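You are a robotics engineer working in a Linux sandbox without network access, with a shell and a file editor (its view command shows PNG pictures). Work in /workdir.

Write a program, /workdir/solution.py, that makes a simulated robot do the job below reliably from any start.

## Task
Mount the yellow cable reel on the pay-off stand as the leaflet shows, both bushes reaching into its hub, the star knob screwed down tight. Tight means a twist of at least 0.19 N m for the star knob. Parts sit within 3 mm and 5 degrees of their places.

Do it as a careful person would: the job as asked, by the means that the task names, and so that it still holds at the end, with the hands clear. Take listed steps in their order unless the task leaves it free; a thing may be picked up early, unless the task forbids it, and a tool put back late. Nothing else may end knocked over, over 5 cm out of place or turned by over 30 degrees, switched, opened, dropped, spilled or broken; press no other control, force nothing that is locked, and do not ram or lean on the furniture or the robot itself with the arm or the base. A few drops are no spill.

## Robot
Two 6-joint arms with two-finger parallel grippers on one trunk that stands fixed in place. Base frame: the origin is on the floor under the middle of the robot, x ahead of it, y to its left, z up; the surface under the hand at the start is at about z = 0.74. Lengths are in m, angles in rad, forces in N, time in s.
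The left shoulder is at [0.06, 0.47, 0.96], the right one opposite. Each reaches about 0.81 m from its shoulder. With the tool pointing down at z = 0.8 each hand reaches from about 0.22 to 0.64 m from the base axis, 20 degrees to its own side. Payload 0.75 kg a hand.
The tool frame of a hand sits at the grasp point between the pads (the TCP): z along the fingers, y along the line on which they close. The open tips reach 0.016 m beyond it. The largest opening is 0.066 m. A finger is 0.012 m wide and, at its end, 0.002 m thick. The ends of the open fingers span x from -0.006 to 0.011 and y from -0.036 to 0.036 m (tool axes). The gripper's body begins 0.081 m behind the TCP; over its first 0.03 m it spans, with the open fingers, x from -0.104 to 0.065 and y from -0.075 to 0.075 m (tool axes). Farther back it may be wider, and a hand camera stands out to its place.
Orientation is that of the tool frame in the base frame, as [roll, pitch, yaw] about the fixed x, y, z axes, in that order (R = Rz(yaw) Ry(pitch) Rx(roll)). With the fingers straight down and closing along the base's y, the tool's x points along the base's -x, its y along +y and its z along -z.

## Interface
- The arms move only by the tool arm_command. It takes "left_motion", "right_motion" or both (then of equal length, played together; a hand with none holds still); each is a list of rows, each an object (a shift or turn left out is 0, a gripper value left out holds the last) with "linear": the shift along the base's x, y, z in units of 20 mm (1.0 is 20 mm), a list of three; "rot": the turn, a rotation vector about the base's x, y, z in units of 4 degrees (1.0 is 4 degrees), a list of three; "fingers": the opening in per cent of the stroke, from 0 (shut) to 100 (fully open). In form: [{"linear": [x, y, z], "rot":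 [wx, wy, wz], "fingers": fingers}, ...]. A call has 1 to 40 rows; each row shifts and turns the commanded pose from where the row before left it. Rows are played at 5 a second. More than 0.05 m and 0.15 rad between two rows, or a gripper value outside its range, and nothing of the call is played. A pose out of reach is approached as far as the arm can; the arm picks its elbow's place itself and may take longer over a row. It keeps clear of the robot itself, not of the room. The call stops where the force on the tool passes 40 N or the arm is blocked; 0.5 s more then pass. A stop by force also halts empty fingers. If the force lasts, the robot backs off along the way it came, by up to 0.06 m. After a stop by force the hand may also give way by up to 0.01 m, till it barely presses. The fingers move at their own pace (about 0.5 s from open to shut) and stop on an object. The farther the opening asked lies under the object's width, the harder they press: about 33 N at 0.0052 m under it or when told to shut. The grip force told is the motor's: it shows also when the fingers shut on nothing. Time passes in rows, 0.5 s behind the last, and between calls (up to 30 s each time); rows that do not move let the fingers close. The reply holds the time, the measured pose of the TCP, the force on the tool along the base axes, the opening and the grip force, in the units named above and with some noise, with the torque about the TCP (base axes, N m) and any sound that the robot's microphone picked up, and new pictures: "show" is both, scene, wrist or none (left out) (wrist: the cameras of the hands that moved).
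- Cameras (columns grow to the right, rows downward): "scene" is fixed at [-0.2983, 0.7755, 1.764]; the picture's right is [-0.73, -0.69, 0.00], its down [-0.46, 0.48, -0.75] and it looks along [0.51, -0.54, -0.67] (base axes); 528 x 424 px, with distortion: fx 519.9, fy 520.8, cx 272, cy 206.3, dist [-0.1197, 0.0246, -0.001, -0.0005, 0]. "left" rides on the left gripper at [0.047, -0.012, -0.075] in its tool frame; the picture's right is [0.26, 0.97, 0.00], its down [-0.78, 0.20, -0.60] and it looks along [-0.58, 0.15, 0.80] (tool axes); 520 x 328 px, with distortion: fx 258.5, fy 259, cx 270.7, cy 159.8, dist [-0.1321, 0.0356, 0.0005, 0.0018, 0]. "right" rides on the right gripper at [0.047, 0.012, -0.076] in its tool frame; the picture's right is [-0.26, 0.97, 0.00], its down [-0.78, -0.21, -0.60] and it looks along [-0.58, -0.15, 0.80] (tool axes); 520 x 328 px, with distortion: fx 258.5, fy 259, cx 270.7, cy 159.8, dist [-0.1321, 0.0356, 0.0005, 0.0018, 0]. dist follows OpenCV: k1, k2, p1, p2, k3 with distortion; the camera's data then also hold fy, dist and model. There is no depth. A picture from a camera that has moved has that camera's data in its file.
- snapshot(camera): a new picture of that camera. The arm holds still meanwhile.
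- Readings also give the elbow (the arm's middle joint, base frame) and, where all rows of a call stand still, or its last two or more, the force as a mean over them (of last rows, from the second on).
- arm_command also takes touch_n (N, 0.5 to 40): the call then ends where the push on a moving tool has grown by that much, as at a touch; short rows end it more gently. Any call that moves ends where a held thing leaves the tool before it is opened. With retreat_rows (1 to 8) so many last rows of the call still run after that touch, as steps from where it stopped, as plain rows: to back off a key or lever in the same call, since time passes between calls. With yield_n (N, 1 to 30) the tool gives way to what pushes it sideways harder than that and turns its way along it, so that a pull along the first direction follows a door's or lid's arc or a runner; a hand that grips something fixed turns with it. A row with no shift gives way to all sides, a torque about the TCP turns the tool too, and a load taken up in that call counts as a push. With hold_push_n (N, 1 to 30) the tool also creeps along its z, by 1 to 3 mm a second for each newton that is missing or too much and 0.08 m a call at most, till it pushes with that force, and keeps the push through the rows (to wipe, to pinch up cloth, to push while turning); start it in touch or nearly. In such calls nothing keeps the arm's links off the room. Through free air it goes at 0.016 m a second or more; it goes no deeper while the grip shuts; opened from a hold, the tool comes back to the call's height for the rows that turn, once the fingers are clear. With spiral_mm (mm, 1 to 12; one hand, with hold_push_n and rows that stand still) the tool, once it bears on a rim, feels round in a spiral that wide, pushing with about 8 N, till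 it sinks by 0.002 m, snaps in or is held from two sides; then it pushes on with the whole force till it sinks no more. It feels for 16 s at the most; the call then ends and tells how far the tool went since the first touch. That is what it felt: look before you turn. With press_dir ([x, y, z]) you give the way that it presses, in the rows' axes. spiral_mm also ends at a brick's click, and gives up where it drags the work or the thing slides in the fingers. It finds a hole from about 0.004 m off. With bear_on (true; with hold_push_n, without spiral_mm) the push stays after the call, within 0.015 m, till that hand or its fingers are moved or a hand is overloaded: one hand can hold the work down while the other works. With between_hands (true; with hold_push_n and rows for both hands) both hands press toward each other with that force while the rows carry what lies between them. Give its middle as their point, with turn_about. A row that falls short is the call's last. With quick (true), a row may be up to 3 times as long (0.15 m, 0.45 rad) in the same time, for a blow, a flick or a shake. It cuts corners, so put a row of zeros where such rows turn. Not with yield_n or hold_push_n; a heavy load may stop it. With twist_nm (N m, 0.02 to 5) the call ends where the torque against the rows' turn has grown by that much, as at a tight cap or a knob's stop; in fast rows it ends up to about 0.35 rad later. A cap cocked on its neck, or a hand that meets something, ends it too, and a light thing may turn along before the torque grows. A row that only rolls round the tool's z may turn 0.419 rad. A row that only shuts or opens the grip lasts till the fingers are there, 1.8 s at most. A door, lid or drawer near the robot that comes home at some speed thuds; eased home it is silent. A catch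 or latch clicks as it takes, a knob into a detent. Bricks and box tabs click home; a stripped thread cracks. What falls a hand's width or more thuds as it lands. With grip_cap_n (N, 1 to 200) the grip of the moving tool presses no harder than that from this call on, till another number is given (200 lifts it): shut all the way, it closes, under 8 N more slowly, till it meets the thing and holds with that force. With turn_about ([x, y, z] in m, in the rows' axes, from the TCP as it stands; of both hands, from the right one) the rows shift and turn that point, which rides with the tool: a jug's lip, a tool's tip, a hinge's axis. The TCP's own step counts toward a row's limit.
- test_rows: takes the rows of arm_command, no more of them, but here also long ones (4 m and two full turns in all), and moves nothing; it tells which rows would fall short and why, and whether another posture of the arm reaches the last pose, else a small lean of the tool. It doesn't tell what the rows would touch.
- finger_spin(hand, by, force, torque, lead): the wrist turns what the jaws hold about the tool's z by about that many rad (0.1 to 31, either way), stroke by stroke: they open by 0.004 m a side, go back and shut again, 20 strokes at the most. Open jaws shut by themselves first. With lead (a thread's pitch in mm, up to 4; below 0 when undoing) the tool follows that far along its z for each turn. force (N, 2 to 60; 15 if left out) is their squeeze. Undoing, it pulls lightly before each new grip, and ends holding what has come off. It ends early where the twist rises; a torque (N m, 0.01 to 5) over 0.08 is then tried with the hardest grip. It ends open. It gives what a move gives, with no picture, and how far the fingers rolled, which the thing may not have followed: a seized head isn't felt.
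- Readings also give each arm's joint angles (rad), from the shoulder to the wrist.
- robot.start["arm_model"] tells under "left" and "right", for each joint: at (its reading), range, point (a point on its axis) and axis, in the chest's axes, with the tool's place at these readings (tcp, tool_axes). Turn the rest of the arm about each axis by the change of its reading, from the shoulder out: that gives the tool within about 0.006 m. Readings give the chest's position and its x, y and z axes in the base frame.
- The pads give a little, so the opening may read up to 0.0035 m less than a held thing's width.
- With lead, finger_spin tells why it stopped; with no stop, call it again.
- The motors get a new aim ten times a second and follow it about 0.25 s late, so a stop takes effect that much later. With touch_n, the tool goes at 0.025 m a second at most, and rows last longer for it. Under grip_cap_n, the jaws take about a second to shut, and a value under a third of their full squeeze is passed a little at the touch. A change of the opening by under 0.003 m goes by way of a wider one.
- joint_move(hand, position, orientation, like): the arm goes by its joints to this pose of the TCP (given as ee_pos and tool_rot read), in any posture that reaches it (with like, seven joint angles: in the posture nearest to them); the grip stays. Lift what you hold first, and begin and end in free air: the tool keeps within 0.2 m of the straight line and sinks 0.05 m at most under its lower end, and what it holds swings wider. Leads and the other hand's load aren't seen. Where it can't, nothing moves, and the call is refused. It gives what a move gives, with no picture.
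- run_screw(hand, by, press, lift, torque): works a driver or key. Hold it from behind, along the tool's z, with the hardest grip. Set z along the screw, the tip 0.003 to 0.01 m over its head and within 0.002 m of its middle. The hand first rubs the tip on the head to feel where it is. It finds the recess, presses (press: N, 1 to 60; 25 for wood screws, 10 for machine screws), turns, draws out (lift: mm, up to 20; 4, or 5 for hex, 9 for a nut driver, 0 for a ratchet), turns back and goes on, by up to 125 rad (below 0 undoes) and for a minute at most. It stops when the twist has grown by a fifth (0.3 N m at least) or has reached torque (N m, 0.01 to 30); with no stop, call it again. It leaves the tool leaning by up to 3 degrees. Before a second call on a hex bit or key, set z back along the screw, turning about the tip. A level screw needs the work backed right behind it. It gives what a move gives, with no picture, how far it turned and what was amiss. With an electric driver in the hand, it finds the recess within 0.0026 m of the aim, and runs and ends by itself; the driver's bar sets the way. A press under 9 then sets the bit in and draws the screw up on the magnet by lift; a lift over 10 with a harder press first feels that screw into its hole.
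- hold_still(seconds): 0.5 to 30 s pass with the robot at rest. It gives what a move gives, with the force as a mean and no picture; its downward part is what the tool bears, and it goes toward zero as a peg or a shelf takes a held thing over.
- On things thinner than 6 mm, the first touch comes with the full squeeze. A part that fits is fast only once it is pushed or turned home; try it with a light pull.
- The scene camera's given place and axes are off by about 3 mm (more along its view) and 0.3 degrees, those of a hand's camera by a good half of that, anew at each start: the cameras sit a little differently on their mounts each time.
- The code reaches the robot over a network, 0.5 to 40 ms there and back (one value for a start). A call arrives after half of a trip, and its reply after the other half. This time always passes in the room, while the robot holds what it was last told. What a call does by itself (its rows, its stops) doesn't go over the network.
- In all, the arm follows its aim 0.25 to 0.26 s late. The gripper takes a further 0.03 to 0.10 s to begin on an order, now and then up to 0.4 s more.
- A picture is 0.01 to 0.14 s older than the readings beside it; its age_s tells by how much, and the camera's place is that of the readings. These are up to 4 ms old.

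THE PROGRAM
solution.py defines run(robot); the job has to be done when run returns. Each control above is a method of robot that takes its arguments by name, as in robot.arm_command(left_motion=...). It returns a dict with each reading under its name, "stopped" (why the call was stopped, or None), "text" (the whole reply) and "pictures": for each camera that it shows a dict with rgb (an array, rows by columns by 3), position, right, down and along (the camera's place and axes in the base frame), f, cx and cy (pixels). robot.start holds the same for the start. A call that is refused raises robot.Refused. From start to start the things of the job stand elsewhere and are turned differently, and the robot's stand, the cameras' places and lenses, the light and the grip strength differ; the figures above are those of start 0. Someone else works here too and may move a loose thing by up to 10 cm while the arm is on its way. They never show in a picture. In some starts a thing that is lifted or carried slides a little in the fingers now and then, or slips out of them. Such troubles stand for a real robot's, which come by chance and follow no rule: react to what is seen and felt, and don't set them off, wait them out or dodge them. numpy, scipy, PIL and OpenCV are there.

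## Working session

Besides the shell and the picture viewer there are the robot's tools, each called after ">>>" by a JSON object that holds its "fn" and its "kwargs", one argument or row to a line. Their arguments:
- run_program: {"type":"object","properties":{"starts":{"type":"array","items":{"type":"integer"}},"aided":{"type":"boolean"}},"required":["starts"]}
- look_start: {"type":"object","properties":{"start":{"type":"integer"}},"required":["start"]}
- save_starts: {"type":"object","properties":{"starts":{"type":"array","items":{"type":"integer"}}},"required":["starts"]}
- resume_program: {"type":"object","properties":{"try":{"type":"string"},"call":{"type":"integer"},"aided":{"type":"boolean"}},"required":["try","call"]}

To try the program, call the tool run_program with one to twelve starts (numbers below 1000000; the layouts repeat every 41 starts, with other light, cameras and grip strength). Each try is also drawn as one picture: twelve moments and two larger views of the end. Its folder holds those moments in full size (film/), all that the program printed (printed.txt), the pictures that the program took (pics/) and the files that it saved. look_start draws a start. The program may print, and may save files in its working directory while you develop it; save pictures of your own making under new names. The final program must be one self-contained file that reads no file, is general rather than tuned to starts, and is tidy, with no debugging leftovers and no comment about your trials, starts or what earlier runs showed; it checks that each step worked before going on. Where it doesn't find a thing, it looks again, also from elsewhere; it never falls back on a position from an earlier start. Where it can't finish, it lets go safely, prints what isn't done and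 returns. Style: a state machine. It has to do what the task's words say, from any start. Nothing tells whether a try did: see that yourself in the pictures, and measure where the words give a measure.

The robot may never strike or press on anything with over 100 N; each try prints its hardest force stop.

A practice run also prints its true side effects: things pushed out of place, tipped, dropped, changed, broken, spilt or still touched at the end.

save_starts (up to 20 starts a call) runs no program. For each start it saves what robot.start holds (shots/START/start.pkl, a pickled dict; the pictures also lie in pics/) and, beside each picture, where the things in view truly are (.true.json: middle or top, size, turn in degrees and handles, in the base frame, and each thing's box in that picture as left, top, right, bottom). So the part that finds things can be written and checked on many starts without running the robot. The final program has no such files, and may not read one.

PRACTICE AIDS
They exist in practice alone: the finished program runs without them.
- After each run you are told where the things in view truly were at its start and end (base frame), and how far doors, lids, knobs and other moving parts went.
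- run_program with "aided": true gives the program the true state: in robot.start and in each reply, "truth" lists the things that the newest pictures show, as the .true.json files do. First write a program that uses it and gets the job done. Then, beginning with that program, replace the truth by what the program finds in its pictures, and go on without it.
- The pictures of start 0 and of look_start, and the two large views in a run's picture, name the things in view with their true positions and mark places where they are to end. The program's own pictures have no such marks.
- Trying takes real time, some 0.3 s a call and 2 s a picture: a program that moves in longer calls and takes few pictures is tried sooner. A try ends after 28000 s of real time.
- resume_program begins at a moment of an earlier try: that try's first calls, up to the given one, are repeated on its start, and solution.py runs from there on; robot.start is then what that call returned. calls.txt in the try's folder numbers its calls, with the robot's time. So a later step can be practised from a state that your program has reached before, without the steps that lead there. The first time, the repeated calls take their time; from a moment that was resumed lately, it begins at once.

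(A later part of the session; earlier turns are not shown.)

>>> {"fn": "run_program", "kwargs": {
  "starts": [410,413,417,420,424,427,431,434,438,441,445,449]
}}

```text
start 410: the program ran to its end; ended at 563 s after 322 calls; force stops 0; side effects: none; picture: runs/053_start410/film.png
truly, at the start (base frame, m): cork brake disc middle [0.433, -0.043, 0.744], turned 145.0 degrees; flanged bush middle [0.446, -0.203, 0.752], turned -19.0 degrees; yellow cable reel middle [0.462, 0.325, 0.773], turned -90.0 degrees; flanged bush middle [0.331, -0.103, 0.752], turned -106.0 degrees; brake spring middle [0.261, 0.135, 0.751], turned -63.0 degrees; star knob middle [0.528, -0.14, 0.752], turned -21.0 degrees
truly, at the end (base frame, m): yellow cable reel middle [0.397, 0.12, 0.812], turned -117.0 degrees; flanged bush middle [0.397, 0.12, 0.843], turned -90.0 degrees; star knob middle [0.397, 0.12, 0.89], turned 45.0 degrees; orbit crank middle [0.377, -0.765, 0.753], turned -90.0 degrees
Trouble: the cork disc is not where it was.
The cork disc is mounted.
The lower bush is mounted.
The reel is mounted.
The upper bush is mounted.
The spring is mounted.
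The star knob is turned down with a twist of 0.92 N m.
The reel is mounted and the star knob is tight.

start 413: the program ran to its end; ended at 647 s after 388 calls; force stops 0; side effects: none; picture: runs/053_start413/film.png
truly, at the start (base frame, m): cork brake disc middle [0.405, -0.222, 0.744], turned -68.0 degrees; flanged bush middle [0.46, -0.483, 0.752], turned 21.0 degrees; yellow cable reel middle [0.525, 0.138, 0.773], turned 2.0 degrees; flanged bush middle [0.54, -0.219, 0.752], turned -73.0 degrees; brake spring middle [0.401, -0.368, 0.751], turned 80.0 degrees; star knob middle [0.606, -0.439, 0.752], turned 52.0 degrees
truly, at the end (base frame, m): yellow cable reel middle [0.546, -0.08, 0.812], turned -65.0 degrees; flanged bush middle [0.547, -0.08, 0.843], turned -97.0 degrees; brake spring middle [0.546, -0.08, 0.866], turned 61.0 degrees; star knob middle [0.547, -0.08, 0.89], turned 100.0 degrees
The cork disc is mounted.
The lower bush is mounted.
The reel is mounted.
The upper bush is mounted.
The spring is mounted.
The star knob is turned down with a twist of 0.68 N m.
The reel is mounted and the star knob is tight.

start 417: the program ran to its end; ended at 564 s after 322 calls; force stops 0; side effects: none; picture: runs/053_start417/film.png
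truly, at the start (base frame, m): cork brake disc middle [0.426, -0.304, 0.744], turned -7.0 degrees; flanged bush middle [0.239, -0.066, 0.752], turned 25.0 degrees; yellow cable reel middle [0.337, 0.27, 0.773], turned -120.0 degrees; flanged bush middle [0.326, -0.147, 0.752], turned -82.0 degrees; brake spring middle [0.387, -0.084, 0.751], turned -141.0 degrees; star knob middle [0.451, -0.11, 0.752], turned -169.0 degrees; pay-off leaflet middle [0.651, 0.109, 0.873], turned -93.0 degrees
truly, at the end (base frame, m): yellow cable reel middle [0.397, 0.07, 0.812], turned -135.0 degrees; flanged bush middle [0.397, 0.07, 0.843], turned -109.0 degrees; brake spring middle [0.398, 0.07, 0.866], turned -92.0 degrees; star knob middle [0.397, 0.07, 0.89], turned 163.0 degrees; orbit crank middle [0.377, -0.815, 0.753], turned -90.0 degrees
Trouble: the cork disc is not where it was.
The cork disc is mounted.
The lower bush is mounted.
The reel is mounted.
The upper bush is mounted.
The spring is mounted.
The star knob is turned down with a twist of 0.67 N m.
The reel is mounted and the star knob is tight.

start 420: the program ran to its end; ended at 732 s after 414 calls; force stops 0; side effects: none; picture: runs/053_start420/film.png
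truly, at the start (base frame, m): cork brake disc middle [0.466, -0.239, 0.744], turned -7.0 degrees; flanged bush middle [0.337, -0.29, 0.752], turned -123.0 degrees; yellow cable reel middle [0.476, 0.315, 0.773], turned 90.0 degrees; flanged bush middle [0.538, -0.099, 0.752], turned -101.0 degrees; brake spring middle [0.303, -0.164, 0.751], turned -86.0 degrees; star knob middle [0.392, -0.086, 0.752], turned -171.0 degrees; pay-off leaflet middle [0.702, -0.002, 0.873], turned -91.0 degrees
truly, at the end (base frame, m): yellow cable reel middle [0.498, 0.07, 0.812], turned 78.0 degrees; flanged bush middle [0.497, 0.07, 0.843], turned -43.0 degrees; brake spring middle [0.497, 0.07, 0.866], turned -49.0 degrees; star knob middle [0.497, 0.07, 0.89], turned -177.0 degrees
The cork disc is mounted.
Trouble: the lower bush is not where it was.
The lower bush is mounted.
The reel is mounted.
The upper bush is mounted.
The spring is mounted.
The star knob is turned down with a twist of 0.66 N m.
The reel is mounted and the star knob is tight.

start 424: the program ran to its end; ended at 543 s after 297 calls; force stops 0; side effects: none; picture: runs/053_start424/film.png
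truly, at the start (base frame, m): 
truly, at the end (base frame, m): yellow cable reel middle [0.398, 0.07, 0.812], turned -155.0 degrees; flanged bush middle [0.397, 0.07, 0.843], turned -25.0 degrees; brake spring middle [0.397, 0.07, 0.866], turned 24.0 degrees; star knob middle [0.397, 0.07, 0.89], turned -65.0 degrees; orbit crank middle [0.377, -0.815, 0.753], turned -90.0 degrees
The cork disc is mounted.
The lower bush is mounted.
The reel is mounted.
The upper bush is mounted.
Trouble: the spring is not where it was.
The spring is mounted.
The star knob is turned down with a twist of 0.69 N m.
The reel is mounted and the star knob is tight.

start 427: the program ran to its end; ended at 634 s after 362 calls; force stops 0; side effects: none; picture: runs/053_start427/film.png
truly, at the start (base frame, m): cork brake disc middle [0.281, -0.056, 0.744], turned -55.0 degrees; flanged bush middle [0.618, -0.341, 0.752], turned -121.0 degrees; yellow cable reel middle [0.456, 0.229, 0.773], turned -149.0 degrees; flanged bush middle [0.511, -0.278, 0.752], turned -119.0 degrees; brake spring middle [0.492, -0.184, 0.751], turned 173.0 degrees; star knob middle [0.286, -0.235, 0.752], turned -106.0 degrees
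truly, at the end (base frame, m): yellow cable reel middle [0.448, -0.03, 0.812], turned -142.0 degrees; flanged bush middle [0.447, -0.03, 0.843], turned -86.0 degrees; brake spring middle [0.446, -0.03, 0.866], turned 169.0 degrees; star knob middle [0.447, -0.03, 0.89], turned -147.0 degrees
The cork disc is mounted.
The lower bush is mounted.
The reel is mounted.
The upper bush is stuck above its seat.
The upper bush is mounted.
The spring is mounted.
The star knob is turned down with a twist of 0.64 N m.
The reel is mounted and the star knob is tight.

start 431: the program ran to its end; ended at 563 s after 321 calls; force stops 0; side effects: none; picture: runs/053_start431/film.png
truly, at the start (base frame, m): 
truly, at the end (base frame, m): yellow cable reel middle [0.448, 0.07, 0.812], turned 31.0 degrees; flanged bush middle [0.447, 0.07, 0.843], turned -113.0 degrees; brake spring middle [0.447, 0.07, 0.866], turned 77.0 degrees; star knob middle [0.447, 0.07, 0.89], turned -31.0 degrees; orbit crank middle [0.427, -0.815, 0.753], turned -90.0 degrees
The cork disc is mounted.
The lower bush is mounted.
The reel is mounted.
The upper bush is stuck above its seat.
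The upper bush is mounted.
The spring is mounted.
The star knob is turned down with a twist of 0.61 N m.
The reel is mounted and the star knob is tight.

start 434: the program ran to its end; ended at 617 s after 362 calls; force stops 0; side effects: none; picture: runs/053_start434/film.png
truly, at the start (base frame, m): 
truly, at the end (base frame, m): yellow cable reel middle [0.396, 0.02, 0.812], turned -107.0 degrees; flanged bush middle [0.397, 0.02, 0.843], turned -113.0 degrees; brake spring middle [0.396, 0.02, 0.866], turned 155.0 degrees; star knob middle [0.397, 0.02, 0.89], turned 100.0 degrees
The cork disc is mounted.
The lower bush is mounted.
Trouble: the fingers do not get down to the reel.
The reel is mounted.
The upper bush is stuck above its seat.
The upper bush is mounted.
The spring is mounted.
The star knob is turned down with a twist of 0.91 N m.
The reel is mounted and the star knob is tight.

start 438: the program ran to its end; ended at 679 s after 378 calls; force stops 0; side effects: none; picture: runs/053_start438/film.png
truly, at the start (base frame, m): 
truly, at the end (base frame, m): yellow cable reel middle [0.546, -0.08, 0.812], turned 87.0 degrees; flanged bush middle [0.547, -0.08, 0.843], turned -23.0 degrees; brake spring middle [0.546, -0.08, 0.866], turned -52.0 degrees; star knob middle [0.547, -0.08, 0.89], turned -95.0 degrees
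The cork disc is mounted.
The lower bush is mounted.
The reel is mounted.
The upper bush is stuck above its seat.
The upper bush is mounted.
The spring is mounted.
The star knob is turned down with a twist of 0.68 N m.
The reel is mounted and the star knob is tight.

start 441: the program ran to its end; ended at 564 s after 397 calls; force stops 0; side effects: payoff knob on the floor; picture: runs/053_start441/film.png
truly, at the start (base frame, m): 
truly, at the end (base frame, m): yellow cable reel middle [0.497, 0.07, 0.812], turned -88.0 degrees; flanged bush middle [0.497, 0.07, 0.843], turned -27.0 degrees; brake spring middle [0.498, 0.07, 0.866], turned -96.0 degrees
The cork disc is mounted.
The lower bush is mounted.
The reel is mounted.
Trouble: the left arm was stopped: stopped in row 7 (left hand): the held thing left the tool; the commanded pose is now the measured one.
The upper bush is mounted.
Trouble: the spring is not in the fingers.
The spring is mounted.
Trouble: the right arm was stopped: stopped in row 7 (right hand): the held thing left the tool; the commanded pose is now the measured one.
The star knob is nowhere to be seen.
Not done: star knob.

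start 445: the program ran to its end; ended at 850 s after 544 calls; force stops 0; side effects: none; picture: runs/053_start445/film.png
truly, at the start (base frame, m): 
truly, at the end (base frame, m): yellow cable reel middle [0.547, 0.02, 0.812], turned 61.0 degrees; flanged bush middle [0.547, 0.02, 0.843], turned -26.0 degrees; brake spring middle [0.547, 0.02, 0.866], turned 79.0 degrees; star knob middle [0.547, 0.02, 0.89], turned 64.0 degrees
The cork disc is mounted.
The lower bush is mounted.
The reel is mounted.
The upper bush is mounted.
Trouble: the spring is not where it was.
The spring is mounted.
The star knob is turned down with a twist of 0.86 N m.
The reel is mounted and the star knob is tight.

start 449: the program ran to its end; ended at 672 s after 387 calls; force stops 0; side effects: none; picture: runs/053_start449/film.png
truly, at the start (base frame, m): cork brake disc middle [0.344, 0.044, 0.744], turned 24.0 degrees; flanged bush middle [0.368, -0.261, 0.752], turned 66.0 degrees; yellow cable reel middle [0.469, 0.295, 0.773], turned -163.0 degrees; flanged bush middle [0.394, -0.126, 0.752], turned -83.0 degrees; brake spring middle [0.477, -0.111, 0.751], turned 34.0 degrees; star knob middle [0.479, -0.294, 0.752], turned -104.0 degrees
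truly, at the end (base frame, m): yellow cable reel middle [0.498, 0.019, 0.812], turned 144.0 degrees; flanged bush middle [0.497, 0.02, 0.843], turned -79.0 degrees; brake spring middle [0.497, 0.02, 0.866], turned 11.0 degrees; star knob middle [0.497, 0.02, 0.89], turned -26.0 degrees
The cork disc is mounted.
Trouble: the lower bush is not where it was.
The lower bush is mounted.
The reel is mounted.
The upper bush is stuck above its seat.
The upper bush is mounted.
The spring is mounted.
The star knob is turned down with a twist of 0.78 N m.
The reel is mounted and the star knob is tight.
```

```bash
cd /workdir; cp cand_053.py final_053.py; ls runs/053_start441 runs/053_start441/film; grep -n "left the tool" runs/053_start441/calls.txt | head; tail -60 runs/053_start441/calls.txt | cut -c1-200
```

```text
runs/053_start441:
calls.txt
film
film.png
pics
printed.txt
solution.py

runs/053_start441/film:
00_0s.png
01_23s.png
02_48s.png
03_86s.png
04_111s.png
05_142s.png
06_180s.png
07_224s.png
08_279s.png
09_385s.png
10_480s.png
11_564s.png
338 482.6 s arm_command
339 484.0 s arm_command
340 485.8 s arm_command
341 486.5 s arm_command
342 487.8 s arm_command
343 488.8 s arm_command
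344 489.7 s arm_command
345 491.2 s arm_command
346 492.6 s arm_command
347 493.8 s arm_command
348 494.5 s arm_command
349 497.1 s arm_command
350 497.9 s arm_command
351 498.8 s arm_command
352 499.7 s arm_command
353 500.9 s arm_command
354 503.3 s arm_command
355 504.0 s arm_command
356 506.6 s arm_command
357 507.4 s arm_command
358 510.5 s arm_command
359 511.2 s arm_command
360 513.0 s arm_command
361 513.7 s arm_command
362 515.1 s arm_command
363 515.9 s arm_command
364 517.2 s arm_command
365 519.8 s arm_command
366 520.5 s arm_command
367 522.4 s arm_command
368 523.1 s arm_command
369 524.5 s arm_command
370 525.2 s arm_command
371 526.6 s arm_command
372 531.9 s arm_command
373 532.7 s arm_command
374 534.1 s arm_command
375 534.8 s arm_command
376 537.0 s arm_command
377 537.7 s arm_command
378 539.3 s arm_command
379 540.1 s arm_command
380 541.4 s arm_command
381 542.2 s arm_command
382 544.8 s arm_command
383 545.5 s arm_command
384 547.5 s arm_command
385 548.7 s arm_command
386 549.4 s arm_command
387 550.8 s arm_command
388 551.6 s arm_command
389 553.9 s arm_command
390 554.6 s arm_command
391 556.2 s arm_command
392 557.0 s arm_command
393 558.3 s arm_command
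394 559.1 s arm_command
395 561.7 s arm_command
396 562.5 s arm_command
397 564.5 s arm_command
```

View /workdir/runs/053_start441/film.png

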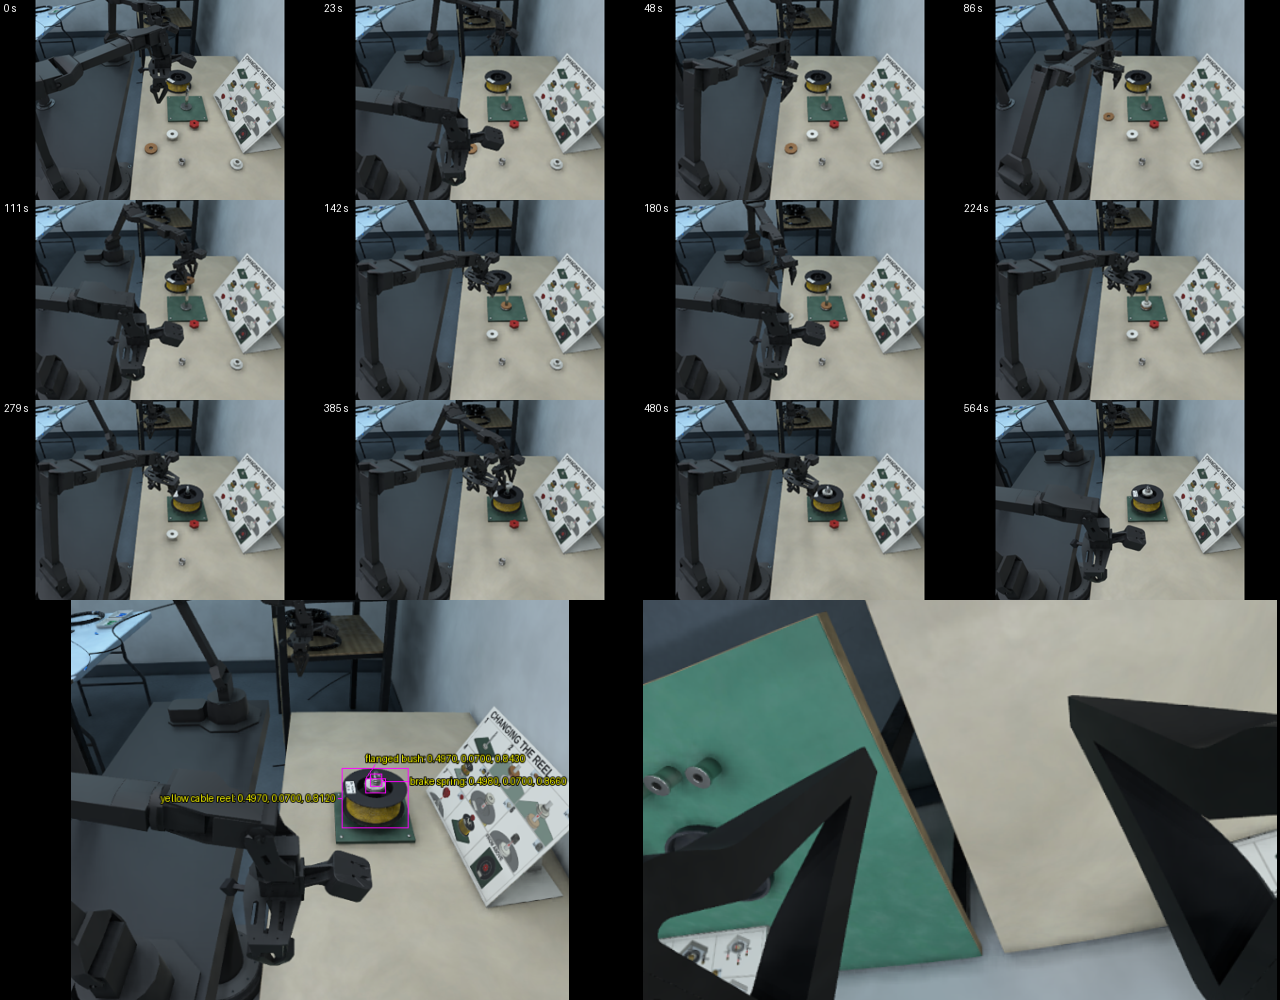

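```bash
cd /workdir; cat src/60_plan.py
```

```text
# ---------------------------------------------------------------- the parts and the room round them

FINGER_TIP, PAD_MIDDLE, PAD_EDGE = 16 * MM, 3.7 * MM, 8.4 * MM
# The gripper's rail, motor and two camera housings: lowest and highest corners in the tool frame.
HAND_BOXES = np.array([[(-35, -75, -111), (35, 75, -81)], [(-35, -35, -200), (40, 35, -111)],
                       [(-108, -26, -145), (-35, 26, -98)], [(30, -32, -100), (66, 32, -62)]]) * MM
# The platform that carries the arms.
PLATFORM_FRONT, PLATFORM_TOP = 0.185, 0.82


# How a body is gripped, in mm: how far behind their tips the fingers meet it, their lowest corner
# above its underside, their opening on it, and how wide they come.
HOLDS = {DISC: (4, 2.5, 54, 66), NECK_UP_BUSH: (6, 11.5, 27, 46), NECK_DOWN_BUSH: (6, 12, 51, 66),
         REEL: (10, 46, 37, 52), SPRING: (8, 6, 26.5, 46), KNOB: (8, 9, 45.5, 64), HUB_UP_KNOB: (6, 16.3, 29, 46)}
# A body that seems to tilt by less than this stands level.
LEVEL = 8 * DEG


class Part:
    """A part, with the height of its underside when mounted (mm) and its bodies: right way up, then upside down."""

    def __init__(self, name, seat, *bodies):
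        self.name, self.seat, self.bodies = name, seat * MM, bodies
        self.mounted = False
        # From when it is lifted until it is set down or seen again, it may tumble.
        self.lifted = False
        self.lie(bodies[0], None)

    def lie(self, body, pose):
        self.body, self.pose = body, pose
        self.depth, self.low, self.width, self.opening = np.array(HOLDS[body]) * MM

    @property
    def upside_down(self):
        return self.body is not self.bodies[0]

    def grasp(self, place, yaw, lean, pad=PAD_MIDDLE):
        """The tool's pose that grips the part when it stands level with its underside at this place."""
        axes = tool_axes(yaw, lean)
        position = place - axes @ [pad, 0, FINGER_TIP - self.depth]
        low = self.low + (6 * MM * ramp(lean, 35 * DEG, 45 * DEG) if self.body is REEL else 0)
        corner = PAD_EDGE if lean >= 0 else 2 * PAD_MIDDLE - PAD_EDGE
        position[2] = place[2] + low - (axes @ [corner, 0, FINGER_TIP])[2]
        return make_pose(position, axes)

    def grasp_in(self, pose, yaw, lean):
        """The grasp on the part in this pose; it tips with the part."""
        if tilt_of(pose) < LEVEL:
            return self.grasp(apply(pose, UP * self.low) - UP * self.low, yaw, lean)
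        return tipping_of(pose) @ self.grasp(np.zeros(3), yaw, lean)

    def backed_off(self, grasp):
        """The pose behind a grasp from which the hand's camera sees the whole part."""
        return grasp @ make_pose([0, 0, -35 * MM - 0.45 * self.body.radius])


def make_parts():
    """The parts in the leaflet's order."""
    return [Part("cork disc", 20, DISC), Part("lower bush", 29, NECK_UP_BUSH, NECK_DOWN_BUSH),
            Part("reel", 39, REEL), Part("upper bush", 91, NECK_DOWN_BUSH, NECK_UP_BUSH),
            Part("spring", 115, SPRING), Part("star knob", 138, KNOB, HUB_UP_KNOB)]


def box_surface(low, high, spacing=12 * MM):
    ticks = [np.linspace(a, b, int((b - a) / spacing) + 2) for a, b in zip(low, high)]
    grid = np.stack(np.meshgrid(*ticks), -1).reshape(-1, 3)
    return grid[np.any(np.isclose(grid, low) | np.isclose(grid, high), 1)]


HAND_BODY = np.vstack([box_surface(*box) for box in HAND_BOXES])


def finger_points(opening):
    """Points on both fingers in the tool frame."""
    points = []
    for back in np.array([0, 4, 8, 14, 22, 32, 44, 56, 70, 82, 94]) * MM:
        taper = min(back, 62 * MM)
        for x in np.linspace(-1 * MM - 0.36 * taper, PAD_EDGE + 0.43 * taper, 3):
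            for y in (opening / 2, opening / 2 + 2.8 * MM + 0.43 * back):
                points += [(x, y, FINGER_TIP - back), (x, -y, FINGER_TIP - back)]
    return np.array(points)


class Room:
    """What stands on the table, as far as it is known."""

    def __init__(self, calibration, parts):
        self.calibration, self.parts = calibration, parts
        self.leaflet, self.table_top = None, None
        # Places where putting a part down did not work.
        self.barred = []

    @property
    def stand(self):
        return self.calibration.stand

    @property
    def foot(self):
        return self.stand[:3, 3]

    def on_spindle(self, pose):
        return level_distance(pose[:3, 3], self.foot) < 12 * MM

    def distance(self, points, spare=None):
        """How far points are from the robot's platform and all on the table but the spared part."""
        gaps = [outside(points[..., 0] - PLATFORM_FRONT, points[..., 2] - PLATFORM_TOP)]
        if self.stand is not None:
            x, y, z = np.moveaxis(apply(inverse(self.stand), points), -1, 0)
            gaps += [outside(np.abs(x) - Stand.half, np.abs(y) - Stand.half, z - Stand.plate),
                     outside(np.hypot(x, y) - 30 * MM, z - Stand.collar),
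                     outside(np.hypot(x, y) - 8 * MM, z - Stand.top)]
        for part in self.parts:
            if part.pose is not None and part is not spare:
                top = part.pose[2, 3] + part.body.height
                gaps.append(outside(level_distance(points, part.pose[:3, 3]) - part.body.radius,
                                    points[..., 2] - top))
        if self.leaflet is not None:
            gaps.append(Leaflet.distance(apply(inverse(self.leaflet), points)))
        return np.min(gaps, 0)

    def clearance(self, arm, tool, opening, spare=None):
        """The gap round the fingers, the hand and the forearm; the last two get more room."""
        body, fingers = apply(tool, HAND_BODY), apply(tool, finger_points(opening))
        wrist = apply(tool, WRIST)
        forearm = np.linspace(wrist, (wrist + arm.chain.shoulder + 0.1 * UP) / 2, 12)
        return min(self.distance(body, spare).min() - 4 * MM, body[:, 2].min() - TABLE_Z - 4 * MM,
                   self.distance(forearm, spare).min() - 40 * MM, self.distance(fingers, spare).min())

    def take_in(self, views, sought):
        """Find those of the sought parts that stand level in these pictures; returns them."""
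        for view in views:
            view.place()
        chart = Map(views)
        if self.leaflet is None:
            self.leaflet = chart.leaflet()
        self.table_top = chart.table_top() | (False if self.table_top is None else self.table_top)
        cells = level_grid(MAP_X, MAP_Y, 5 * MM)
        free = self.table_top & (level_distance(cells, self.foot) > 40 * MM)
        if self.leaflet is not None:
            free &= Leaflet.distance(apply(inverse(self.leaflet), cells)) > 5 * MM
        found, loose = [], [part for part in self.parts if not part.mounted]
        for part in sorted(loose, key=lambda part: (part in sought, -part.body.radius)):
            pose = self.pick_out(chart, views, part.body, free) if part in sought else part.pose
            if pose is not None:
                part.pose = pose
                found += [part] * (part in sought)
                free &= level_distance(cells, pose[:3, 3]) > part.body.radius + 8 * MM
        return found

    def resting(self, body, pose):
        """The pose, raised onto the stand's plate if it lies within that."""
        x, y, z = apply(inverse(self.stand), pose[:3, 3])
        return raised(pose, max(Stand.plate - z, 0) * (max(abs(x), abs(y)) < Stand.half - 0.5 * body.radius))

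    def pick_out(self, chart, views, body, free):
        """The pose of a body whose colour and outline both show, or None."""
        rivals = [part.body for part in self.parts if part.body.material == body.material]
        for score, spot in chart.spots(body, free):
            if score < 0.25:
                break
            spot = self.resting(body, spot)
            fits = {rival: confirm(views, rival, spot) for rival in rivals}
            pose, support = fits[body]
            # The plain outline of a bush with its neck down also fits one with its neck up fairly well.
            winner = max(rivals, key=lambda rival: fits[rival][1] - 0.12 * (rival is NECK_DOWN_BUSH))
            if support > 0.6 and winner is body:
                return upright([*pose[:2, 3], spot[2, 3]], yaw_of(pose))
        return None

    def likely_places(self, views, part):
        """Where a part's colour shows, on the table, the mounted reel or the spindle; the clearest first."""
        def clear(floor):
            return self.distance(level_grid(MAP_X, MAP_Y, floor + 15 * MM), part) > 3 * MM

        off_axis = level_distance(level_grid(MAP_X, MAP_Y, 0.0), self.foot)
        floors = {0.0: self.table_top & clear(0.0), Stand.shoulder: off_axis < 8 * MM}
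        for top in [other.seat + REEL.height for other in self.parts if other.mounted and other.body is REEL]:
            floors[top] = (off_axis < REEL.radius + 10 * MM) & clear(top)
        spots = [(score, self.resting(part.body, spot)) for floor, free in floors.items()
                 for score, spot in Map(views, floor).spots(part.body, free, alone=False)]
        return [part.body.middle(spot) for score, spot in sorted(spots, key=lambda found: -found[0]) if score > 0.2]

    def make_out(self, views, part, place):
        """Find how a part lies that has its middle near this place; tells whether it is there."""
        fits = {body: fit_in_space(views, body, place) for body in (part.bodies if part.lifted else [part.body])}
        body = max(fits, key=lambda body: fits[body].support + 0.02 * (body is part.bodies[0]))
        if fits[body].support < 0.55:
            return False
        pose = fits[body].pose
        if tilt_of(pose) < (5 * LEVEL if body is SPRING else LEVEL):
            pose = upright(body.middle(pose) - UP * body.height / 2, yaw_of(pose))
        for floor in (0.0, Stand.plate):
            if abs(body.lowest(pose) - floor) < 4 * MM:
                pose = raised(pose, floor - body.lowest(pose))
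        part.lie(body, pose)
        part.lifted = False
        return True


# ---------------------------------------------------------------- planning

# The height at which things pass over the spindle.
CARRY = Stand.top + 26 * MM
FLANGE_OPENING = 43 * MM
LEANS = np.arange(0, 46, 5) * DEG
# The hand's lean on a part that it turns over, and the tilt at which it leaves it; the best first.
TURNS_OVER = np.array([(-48, 108), (55, 105), (-48, 105), (50, 100), (-45, 100), (45, 95)]) * DEG
# The same for a part that lies on its side.
TURNS_UP = np.array([(-60, 15), (60, 15), (-75, 30), (75, 30), (-45, 25), (45, 25)]) * DEG
# Least elbow bend at the spindle and elsewhere, least gap round the hand, and the greatest radius
# at which the shoulder lifts the reel with an upright hand: first with ease, then at the limit.
Margins = namedtuple("Margins", "spindle_bend bend gap lift")
MARGINS = [Margins(48 * DEG, 36 * DEG, 3 * MM, 0.53), Margins(38 * DEG, 24 * DEG, 0.5 * MM, 0.55)]
Grip = namedtuple("Grip", "cost arm lean yaw")
# A part, its grip and, if it has to be put down for another grip, the pose and yaw for that.
Plan = namedtuple("Plan", "part grip stop stop_yaw")


def best_grip(room, arm, part, pose, lean, margins, taking=True):
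    """The best grip at this lean for taking the part in this pose, or for leaving it there, or None."""
    place = pose[:3, 3]
    tipped = tilt_of(pose) > LEVEL
    if arm.radius(place) > 0.61 + 0.2 * (tipped or abs(np.sin(lean))):
        return None
    bearing = arm.bearing(place)
    turns = np.arange(-120, 121, 10) * DEG
    if taking and part.body is KNOB:
        turns = knob_grip_turn(pose, bearing) + np.arange(-4, 5) * 30 * DEG
    if taking and part.body is REEL and not room.on_spindle(pose):
        turns = turns[arm.radius(place) < margins.lift + 0.1 * np.sin(lean) * np.cos(turns)]
    options = []
    for turn in turns:
        tool = part.grasp_in(pose, bearing + turn, lean)
        slant, roll = np.pi - tilt_of(tool), np.arcsin(min(abs(tool[2, 1]), 1.0))
        if slant > 62 * DEG or roll > 20 * DEG:
            continue
        if tipped and apply(tool, finger_points(part.opening))[:, 2].min() < TABLE_Z + 1 * MM:
            continue
        gap = min(room.clearance(arm, spot, part.opening, part) for spot in (tool, part.backed_off(tool)))
        if gap > margins.gap:
            cost = 30 * MM / min(gap, 15 * MM) + abs(turn) / (40 * DEG) + (slant + 2 * roll) / (10 * DEG)
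            options.append((cost, turn, tool))
    for cost, turn, tool in sorted(options, key=lambda option: option[0]):
        ways = (tool, part.backed_off(tool), raised(tool, max(TABLE_Z + CARRY - place[2], 0)))
        if all(arm.reaches(way, margins.bend) for way in ways):
            return Grip(cost, arm, lean, bearing + turn)
    return None


def knob_grip_turn(pose, yaw):
    """The least turn from this yaw at which the fingers lie flat on the knob's lobes."""
    return wrapped(spin_of(pose) + 15 * DEG - yaw, 30 * DEG)


def cheapest(grips, count=3):
    """The cheapest of the first few grips that exist, or None."""
    return min(islice(filter(None, grips), count), key=lambda grip: grip.cost, default=None)


def mounting_grip(room, arm, part, pose, margins):
    """The best grip with which this arm can take the part and bring it onto the spindle."""
    def reaches_spindle(lean):
        tools = [part.grasp(room.foot + UP * height, arm.bearing(room.foot), lean)
                 for height in (CARRY, max(part.seat, 50 * MM))]
        return all(arm.reaches(tool, margins.spindle_bend) for tool in tools)

    return cheapest(best_grip(room, arm, part, pose, lean, margins) for lean in LEANS if reaches_spindle(lean))


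def free_places(room, part, arms, play=0.0):
    """Poses on the table where the part has room, with this play, and these arms have it handy; the best first."""
    edge = cv2.distanceTransform(np.pad(room.table_top, 1).astype(np.uint8), cv2.DIST_L2, 5)[1:-1, 1:-1]
    edge = edge * CELL - 2 * play
    places = level_grid(MAP_X, MAP_Y, 0.0)[::6, ::6][edge[::6, ::6] > max(0.45 * part.body.radius, 30 * MM)]
    gap = room.distance(places, part) - part.body.radius - play
    for place in room.barred:
        gap[level_distance(places, place) < 30 * MM] = 0
    cost = sum((np.abs(arm.radius(places) - 0.45) / 0.15) ** 2 for arm in arms) + 40 * MM / np.clip(gap, MM, 0.05)
    return [upright(places[k]) for k in np.argsort(cost) if gap[k] > 8 * MM][:36]


def direct_plan(room, arms, part, margins):
    """The plan by which one arm takes the part and mounts it, or None."""
    if tilt_of(part.pose) > 35 * DEG:
        return None
    grip = cheapest(mounting_grip(room, arm, part, part.pose, margins) for arm in arms)
    return grip and Plan(part, grip, None, None)


def relay_plan(room, arms, part, margins):
    """The plan by which the part is first put down where it can be taken better, or None."""
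    taker = min(arms, key=lambda arm: arm.radius(room.foot))
    leans = LEANS if tilt_of(part.pose) < LEVEL else np.r_[LEANS, -LEANS[1:]]
    for giver in sorted(arms, key=lambda arm: arm.radius(part.pose[:3, 3])):
        takes = list(filter(None, (best_grip(room, giver, part, part.pose, lean, margins) for lean in leans)))
        for place in free_places(room, part, (giver, taker)) if takes else ():
            for take in sorted(takes, key=lambda grip: grip.cost):
                put = best_grip(room, giver, part, place, take.lean, margins, taking=False)
                if put and mounting_grip(room, taker, part, place, margins):
                    return Plan(part, take, place, put.yaw)
                if put:
                    break
    return None


def turning_plan(room, arms, part, margins):
    """The plan by which a part that lies upside down or on its side is left to tip upright, or None."""
    def leaving(arm, place, yaw, lean, tilt):
        pose = make_pose(place[:3, 3], rotation(heading(yaw + np.pi / 2) * np.sign(lean) * tilt))
        pose = raised(pose, -part.body.lowest(pose))
        return pose, best_grip(room, arm, part, pose, lean, margins, taking=False)

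    for (lean, tilt), arm in product(TURNS_OVER if part.upside_down else TURNS_UP, arms):
        take = best_grip(room, arm, part, part.pose, lean, margins)
        places = free_places(room, part, [arm], play=30 * MM)[::3] if take else []
        for place, turn in product(places, np.array([90, -90, 60, -60, 30, -30, 0]) * DEG):
            yaw = arm.bearing(place[:3, 3]) + turn
            stop, put = leaving(arm, place, yaw, lean, tilt)
            # Should it stay on its rim, the hand has to get at it from the other side.
            if put and leaving(arm, place, yaw, -np.sign(lean) * 45 * DEG, 90 * DEG)[1]:
                return Plan(part, take, stop, put.yaw)
    return None


def shut_in(room, arms, reel):
    """The loose parts that no hand could take with ease once the reel is on the stand."""
    now, reel.pose = reel.pose, raised(room.stand, reel.seat)
    parts = [part for part in room.parts if not part.mounted and part is not reel and part.pose is not None
             and not any(best_grip(room, arm, part, part.pose, lean, MARGINS[0]) for lean in LEANS for arm in arms)]
    reel.pose = now
    return parts


def make_plan(room, arms, part):
    """How to go on with the part that is next; a part that it would shut in is moved first."""
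    early = shut_in(room, arms, part) if part.body is REEL and not room.on_spindle(part.pose) else []
    tries = [(relay_plan, other, margins) for other in early for margins in MARGINS]
    if part.upside_down:
        tries += [(kind, part, margins) for kind in (turning_plan, relay_plan) for margins in MARGINS]
    else:
        tries += [(kind, part, margins) for margins in MARGINS for kind in (direct_plan, relay_plan)]
        tries += [(turning_plan, part, margins) for margins in MARGINS if tilt_of(part.pose) > 45 * DEG]
    for kind, subject, margins in tries:
        plan = kind(room, arms, subject, margins)
        if plan:
            return plan
    raise Trouble(f"no hand can take the {part.name} where it lies")


def holding(held, pose, yaw):
    """The tool's pose, heading for yaw, that holds a part with the place and the axis of this pose."""
    closing = held[1, :3]
    return tipping_of(pose) @ upright([0, 0, 0], yaw + np.arctan2(closing[0], closing[1])) @ inverse(held)


def viewpoint(arm, target, distance, turn, lean):
    """A tool pose, leaning no less than asked, that shows the target between the fingers."""
    for more in LEANS:
        axes = tool_axes(arm.bearing(target) + turn, lean + more)
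        position = target - axes @ (np.array([-0.45, 0, 0.89]) * distance + [0.047, 0, -0.075])
        position[2] = max(position[2], TABLE_Z + CARRY + 20 * MM)
        if arm.reaches(make_pose(position, axes)):
            return make_pose(position, axes)
    return None


def swing(arm, start, goal, inward, speed):
    """Poses from start to goal round the arm's shoulder, drawn this far inward on the way."""
    def polar(pose):
        bearing = arm.bearing(pose[:3, 3])
        turn = wrapped(yaw_of(pose) + np.pi - bearing)
        lean = rotation(-UP * (bearing + turn)) @ pose[:3, :3]
        return np.array([bearing, arm.radius(pose[:3, 3]), pose[2, 3], turn]), lean

    (first, first_lean), (last, last_lean) = polar(start), polar(goal)
    change, tilt = last - first, rotation_vector(last_lean @ first_lean.T)
    length = np.linalg.norm(change[:3] * [max(first[1], last[1]), 1, 1]) + inward
    count = int(max(length / (speed * ROW_TIME), np.hypot(change[0] + change[3], np.linalg.norm(tilt)) / PATH_TURN))
    path = []
    for share in np.linspace(0, 1, count + 2)[1:]:
        bearing, radius, height, turn = first + share * change
        position = arm.chain.shoulder + heading(bearing) * (radius - inward * np.sin(np.pi * share))
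        axes = rotation(UP * (bearing + turn)) @ rotation(tilt * share) @ first_lean
        path.append(make_pose([*position[:2], height], axes))
    return path


def travel(room, arm, goal, part=None, held=None, speed=0.2):
    """Go up, across above everything, and down to the goal; an empty hand opens on the way."""
    def lifted(tool):
        underside = tool[2, 3] - 22 * MM if part is None else (tool @ held)[2, 3]
        return raised(tool, max(TABLE_Z + CARRY - underside, 0))

    def gap(path):
        gaps = [room.clearance(arm, tool, FULL_OPENING, part) for tool in path]
        if part is not None:
            rim = ring(part.body.radius, 0.0, 16)[0]
            gaps += [room.distance(apply(tool @ held, rim), part).min() for tool in path]
        return min(*gaps, 10 * MM)

    if lifted(arm.pose)[2, 3] > arm.pose[2, 3] + 5 * MM:
        arm.rise(lifted(arm.pose), 0.12)
    if part is None and arm.opening < FULL_OPENING - 2 * MM:
        arm.grip(FULL_OPENING)
    step = step_between(arm.pose, lifted(goal))
    if np.linalg.norm(step[3:]) > 5 * MM or np.linalg.norm(step[:3]) > 2 * DEG:
        ways = [swing(arm, arm.pose, lifted(goal), inward, speed) for inward in (0, 0.05, 0.1, 0.15)]
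        arm.follow(max(ways, key=gap))
    if goal[2, 3] < lifted(goal)[2, 3] - 5 * MM:
        arm.move(goal, 0.12)


def plan_flange_grasp(room, arms, reel):
    """An arm and its grasp across the mounted reel's upper flange, one finger in the reel's well."""
    options = product(LEANS, np.arange(-60, 61, 15) * DEG, (1, -1), arms)
    for lean, turn, side, arm in sorted(options, key=lambda option: 4 * option[0] + abs(option[1])):
        yaw = arm.bearing(room.foot) + turn
        axes = tool_axes(yaw, lean)
        place = room.foot + heading(yaw + side * np.pi / 2) * 64 * MM + UP * (reel.seat + reel.body.height - 7 * MM)
        grasp = make_pose(place - axes @ [PAD_MIDDLE, 0, FINGER_TIP], axes)
        if (arm.reaches(grasp, 44 * DEG) and arm.reaches(raised(grasp, 0.09))
                and room.clearance(arm, grasp, FLANGE_OPENING, reel) > 0.5 * MM):
            return arm, grasp
    raise Trouble("no hand can take the reel by its flange")


Strokes = namedtuple("Strokes", "arm lean half")


def knob_grasp(knob, strokes, centre, turn):
    """The grasp on the knob at a turn from the arm's bearing; an upright hand rolls on its axis."""
    yaw = strokes.arm.bearing(centre) + turn
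    return knob.grasp(centre, yaw, strokes.lean, PAD_MIDDLE if strokes.lean else 0.0)


def plan_strokes(room, arms, knob):
    """The arm, its lean and its stroke to either side for turning the knob: wide and upright."""
    options = [Strokes(arm, lean, half * DEG) for arm in sorted(arms, key=lambda arm: arm.radius(room.foot))
               for lean in LEANS for half in (120, 90, 75, 60, 45, 30)]
    for strokes in sorted(options, key=lambda strokes: 240 * DEG / strokes.half + strokes.lean / (10 * DEG)):
        tools = [knob_grasp(knob, strokes, room.foot + UP * (knob.seat + 5 * MM), turn)
                 for turn in np.linspace(-strokes.half, strokes.half, 9)]
        if all(strokes.arm.reaches(tool, 36 * DEG) and room.clearance(strokes.arm, tool, FULL_OPENING, knob) > 2 * MM
               for tool in tools):
            return strokes
    raise Trouble("no hand can turn the star knob")
```

```bash
cd /workdir; grep -l -e "left the tool" -e "not in the fingers" runs/*/printed.txt | while read f; do d=$(dirname $f); echo "== $d: $(grep -c -e 'left the tool' $f) left, $(grep -c 'not in the fingers' $f) nif; $(tail -1 $f | cut -c1-70)"; done; sed -n 325,348p runs/053_start441/calls.txt; ls runs/053_start441/pics | tail -45
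```

```text
== runs/025_start5: 1 left, 0 nif; Not done: upper bush, spring, star knob.
== runs/034_start5: 0 left, 1 nif; The reel is mounted and the star knob is tight.
== runs/035_start3: 1 left, 0 nif; The reel is mounted and the star knob is tight.
== runs/035_start48: 0 left, 1 nif; The reel is mounted and the star knob is tight.
== runs/037_start0: 1 left, 0 nif; The reel is mounted and the star knob is tight.
== runs/039_start48: 1 left, 0 nif; The reel is mounted and the star knob is tight.
== runs/039_start50: 0 left, 1 nif; The reel is mounted and the star knob is tight.
== runs/039_start56: 2 left, 0 nif; Not done: star knob.
== runs/040_start87: 0 left, 1 nif; Trouble: the cork disc is not in the fingers.
== runs/042_start3: 1 left, 0 nif; Not done: cork disc, lower bush, reel, upper bush, spring, star knob.
== runs/043_start5: 0 left, 1 nif; Trouble: the lower bush is not in the fingers.
== runs/043_start8: 1 left, 0 nif; Trouble: the right arm was stopped: stopped in row 7 (right hand): the
== runs/044_start124: 0 left, 6 nif; The reel is mounted and the star knob is tight.
== runs/044_start127: 1 left, 1 nif; The reel is mounted and the star knob is tight.
== runs/044_start132: 0 left, 1 nif; Not done: cork disc, lower bush, reel, upper bush, spring, star knob.
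== runs/044_start134: 0 left, 1 nif; Not done: upper bush, spring, star knob.
== runs/045_start166: 0 left, 1 nif; The reel is mounted and the star knob is tight.
== runs/046_start206: 2 left, 0 nif; The reel is mounted and the star knob is tight.
== runs/046_start223: 0 left, 1 nif; The reel is mounted and the star knob is tight.
== runs/047_start273: 1 left, 0 nif; The reel is mounted and the star knob is tight.
== runs/048_start34: 2 left, 0 nif; The reel is mounted and the star knob is tight.
== runs/048_start36: 1 left, 1 nif; The reel is mounted and the star knob is tight.
== runs/050_start324: 1 left, 0 nif; Not done: spring, star knob.
== runs/051_start330: 0 left, 1 nif; Not done: spring, star knob.
== runs/052_start339: 1 left, 2 nif; Not done: spring, star knob.
== runs/053_start441: 2 left, 1 nif; Not done: star knob.
325 464.1 s arm_command
326 465.1 s arm_command
327 466.0 s arm_command
328 467.5 s arm_command
329 468.5 s arm_command
330 469.4 s arm_command
331 471.1 s arm_command
332 472.1 s arm_command
333 473.2 s arm_command
334 474.1 s arm_command
335 477.4 s arm_command
336 480.2 s arm_command
337 481.0 s arm_command
338 482.6 s arm_command
339 484.0 s arm_command
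340 485.8 s arm_command
341 486.5 s arm_command
342 487.8 s arm_command
343 488.8 s arm_command
344 489.7 s arm_command
345 491.2 s arm_command
346 492.6 s arm_command
347 493.8 s arm_command
348 494.5 s arm_command
381_right.png
385_right.json
385_right.png
392_right.json
392_right.png
399_right.json
399_right.png
402_right.json
402_right.png
404_right.json
404_right.png
406_right.json
406_right.png
408_right.json
408_right.png
411_left.json
411_left.png
413_left.json
413_left.png
415_left.json
415_left.png
418_right.json
418_right.png
421_right.json
421_right.png
423_right.json
423_right.png
425_right.json
425_right.png
427_right.json
427_right.png
429_right.json
429_right.png
432_left.json
432_left.png
434_left.json
434_left.png
436_left.json
436_left.png
438_left.json
438_left.png
440_left.json
440_left.png
442_left.json
442_left.png
```

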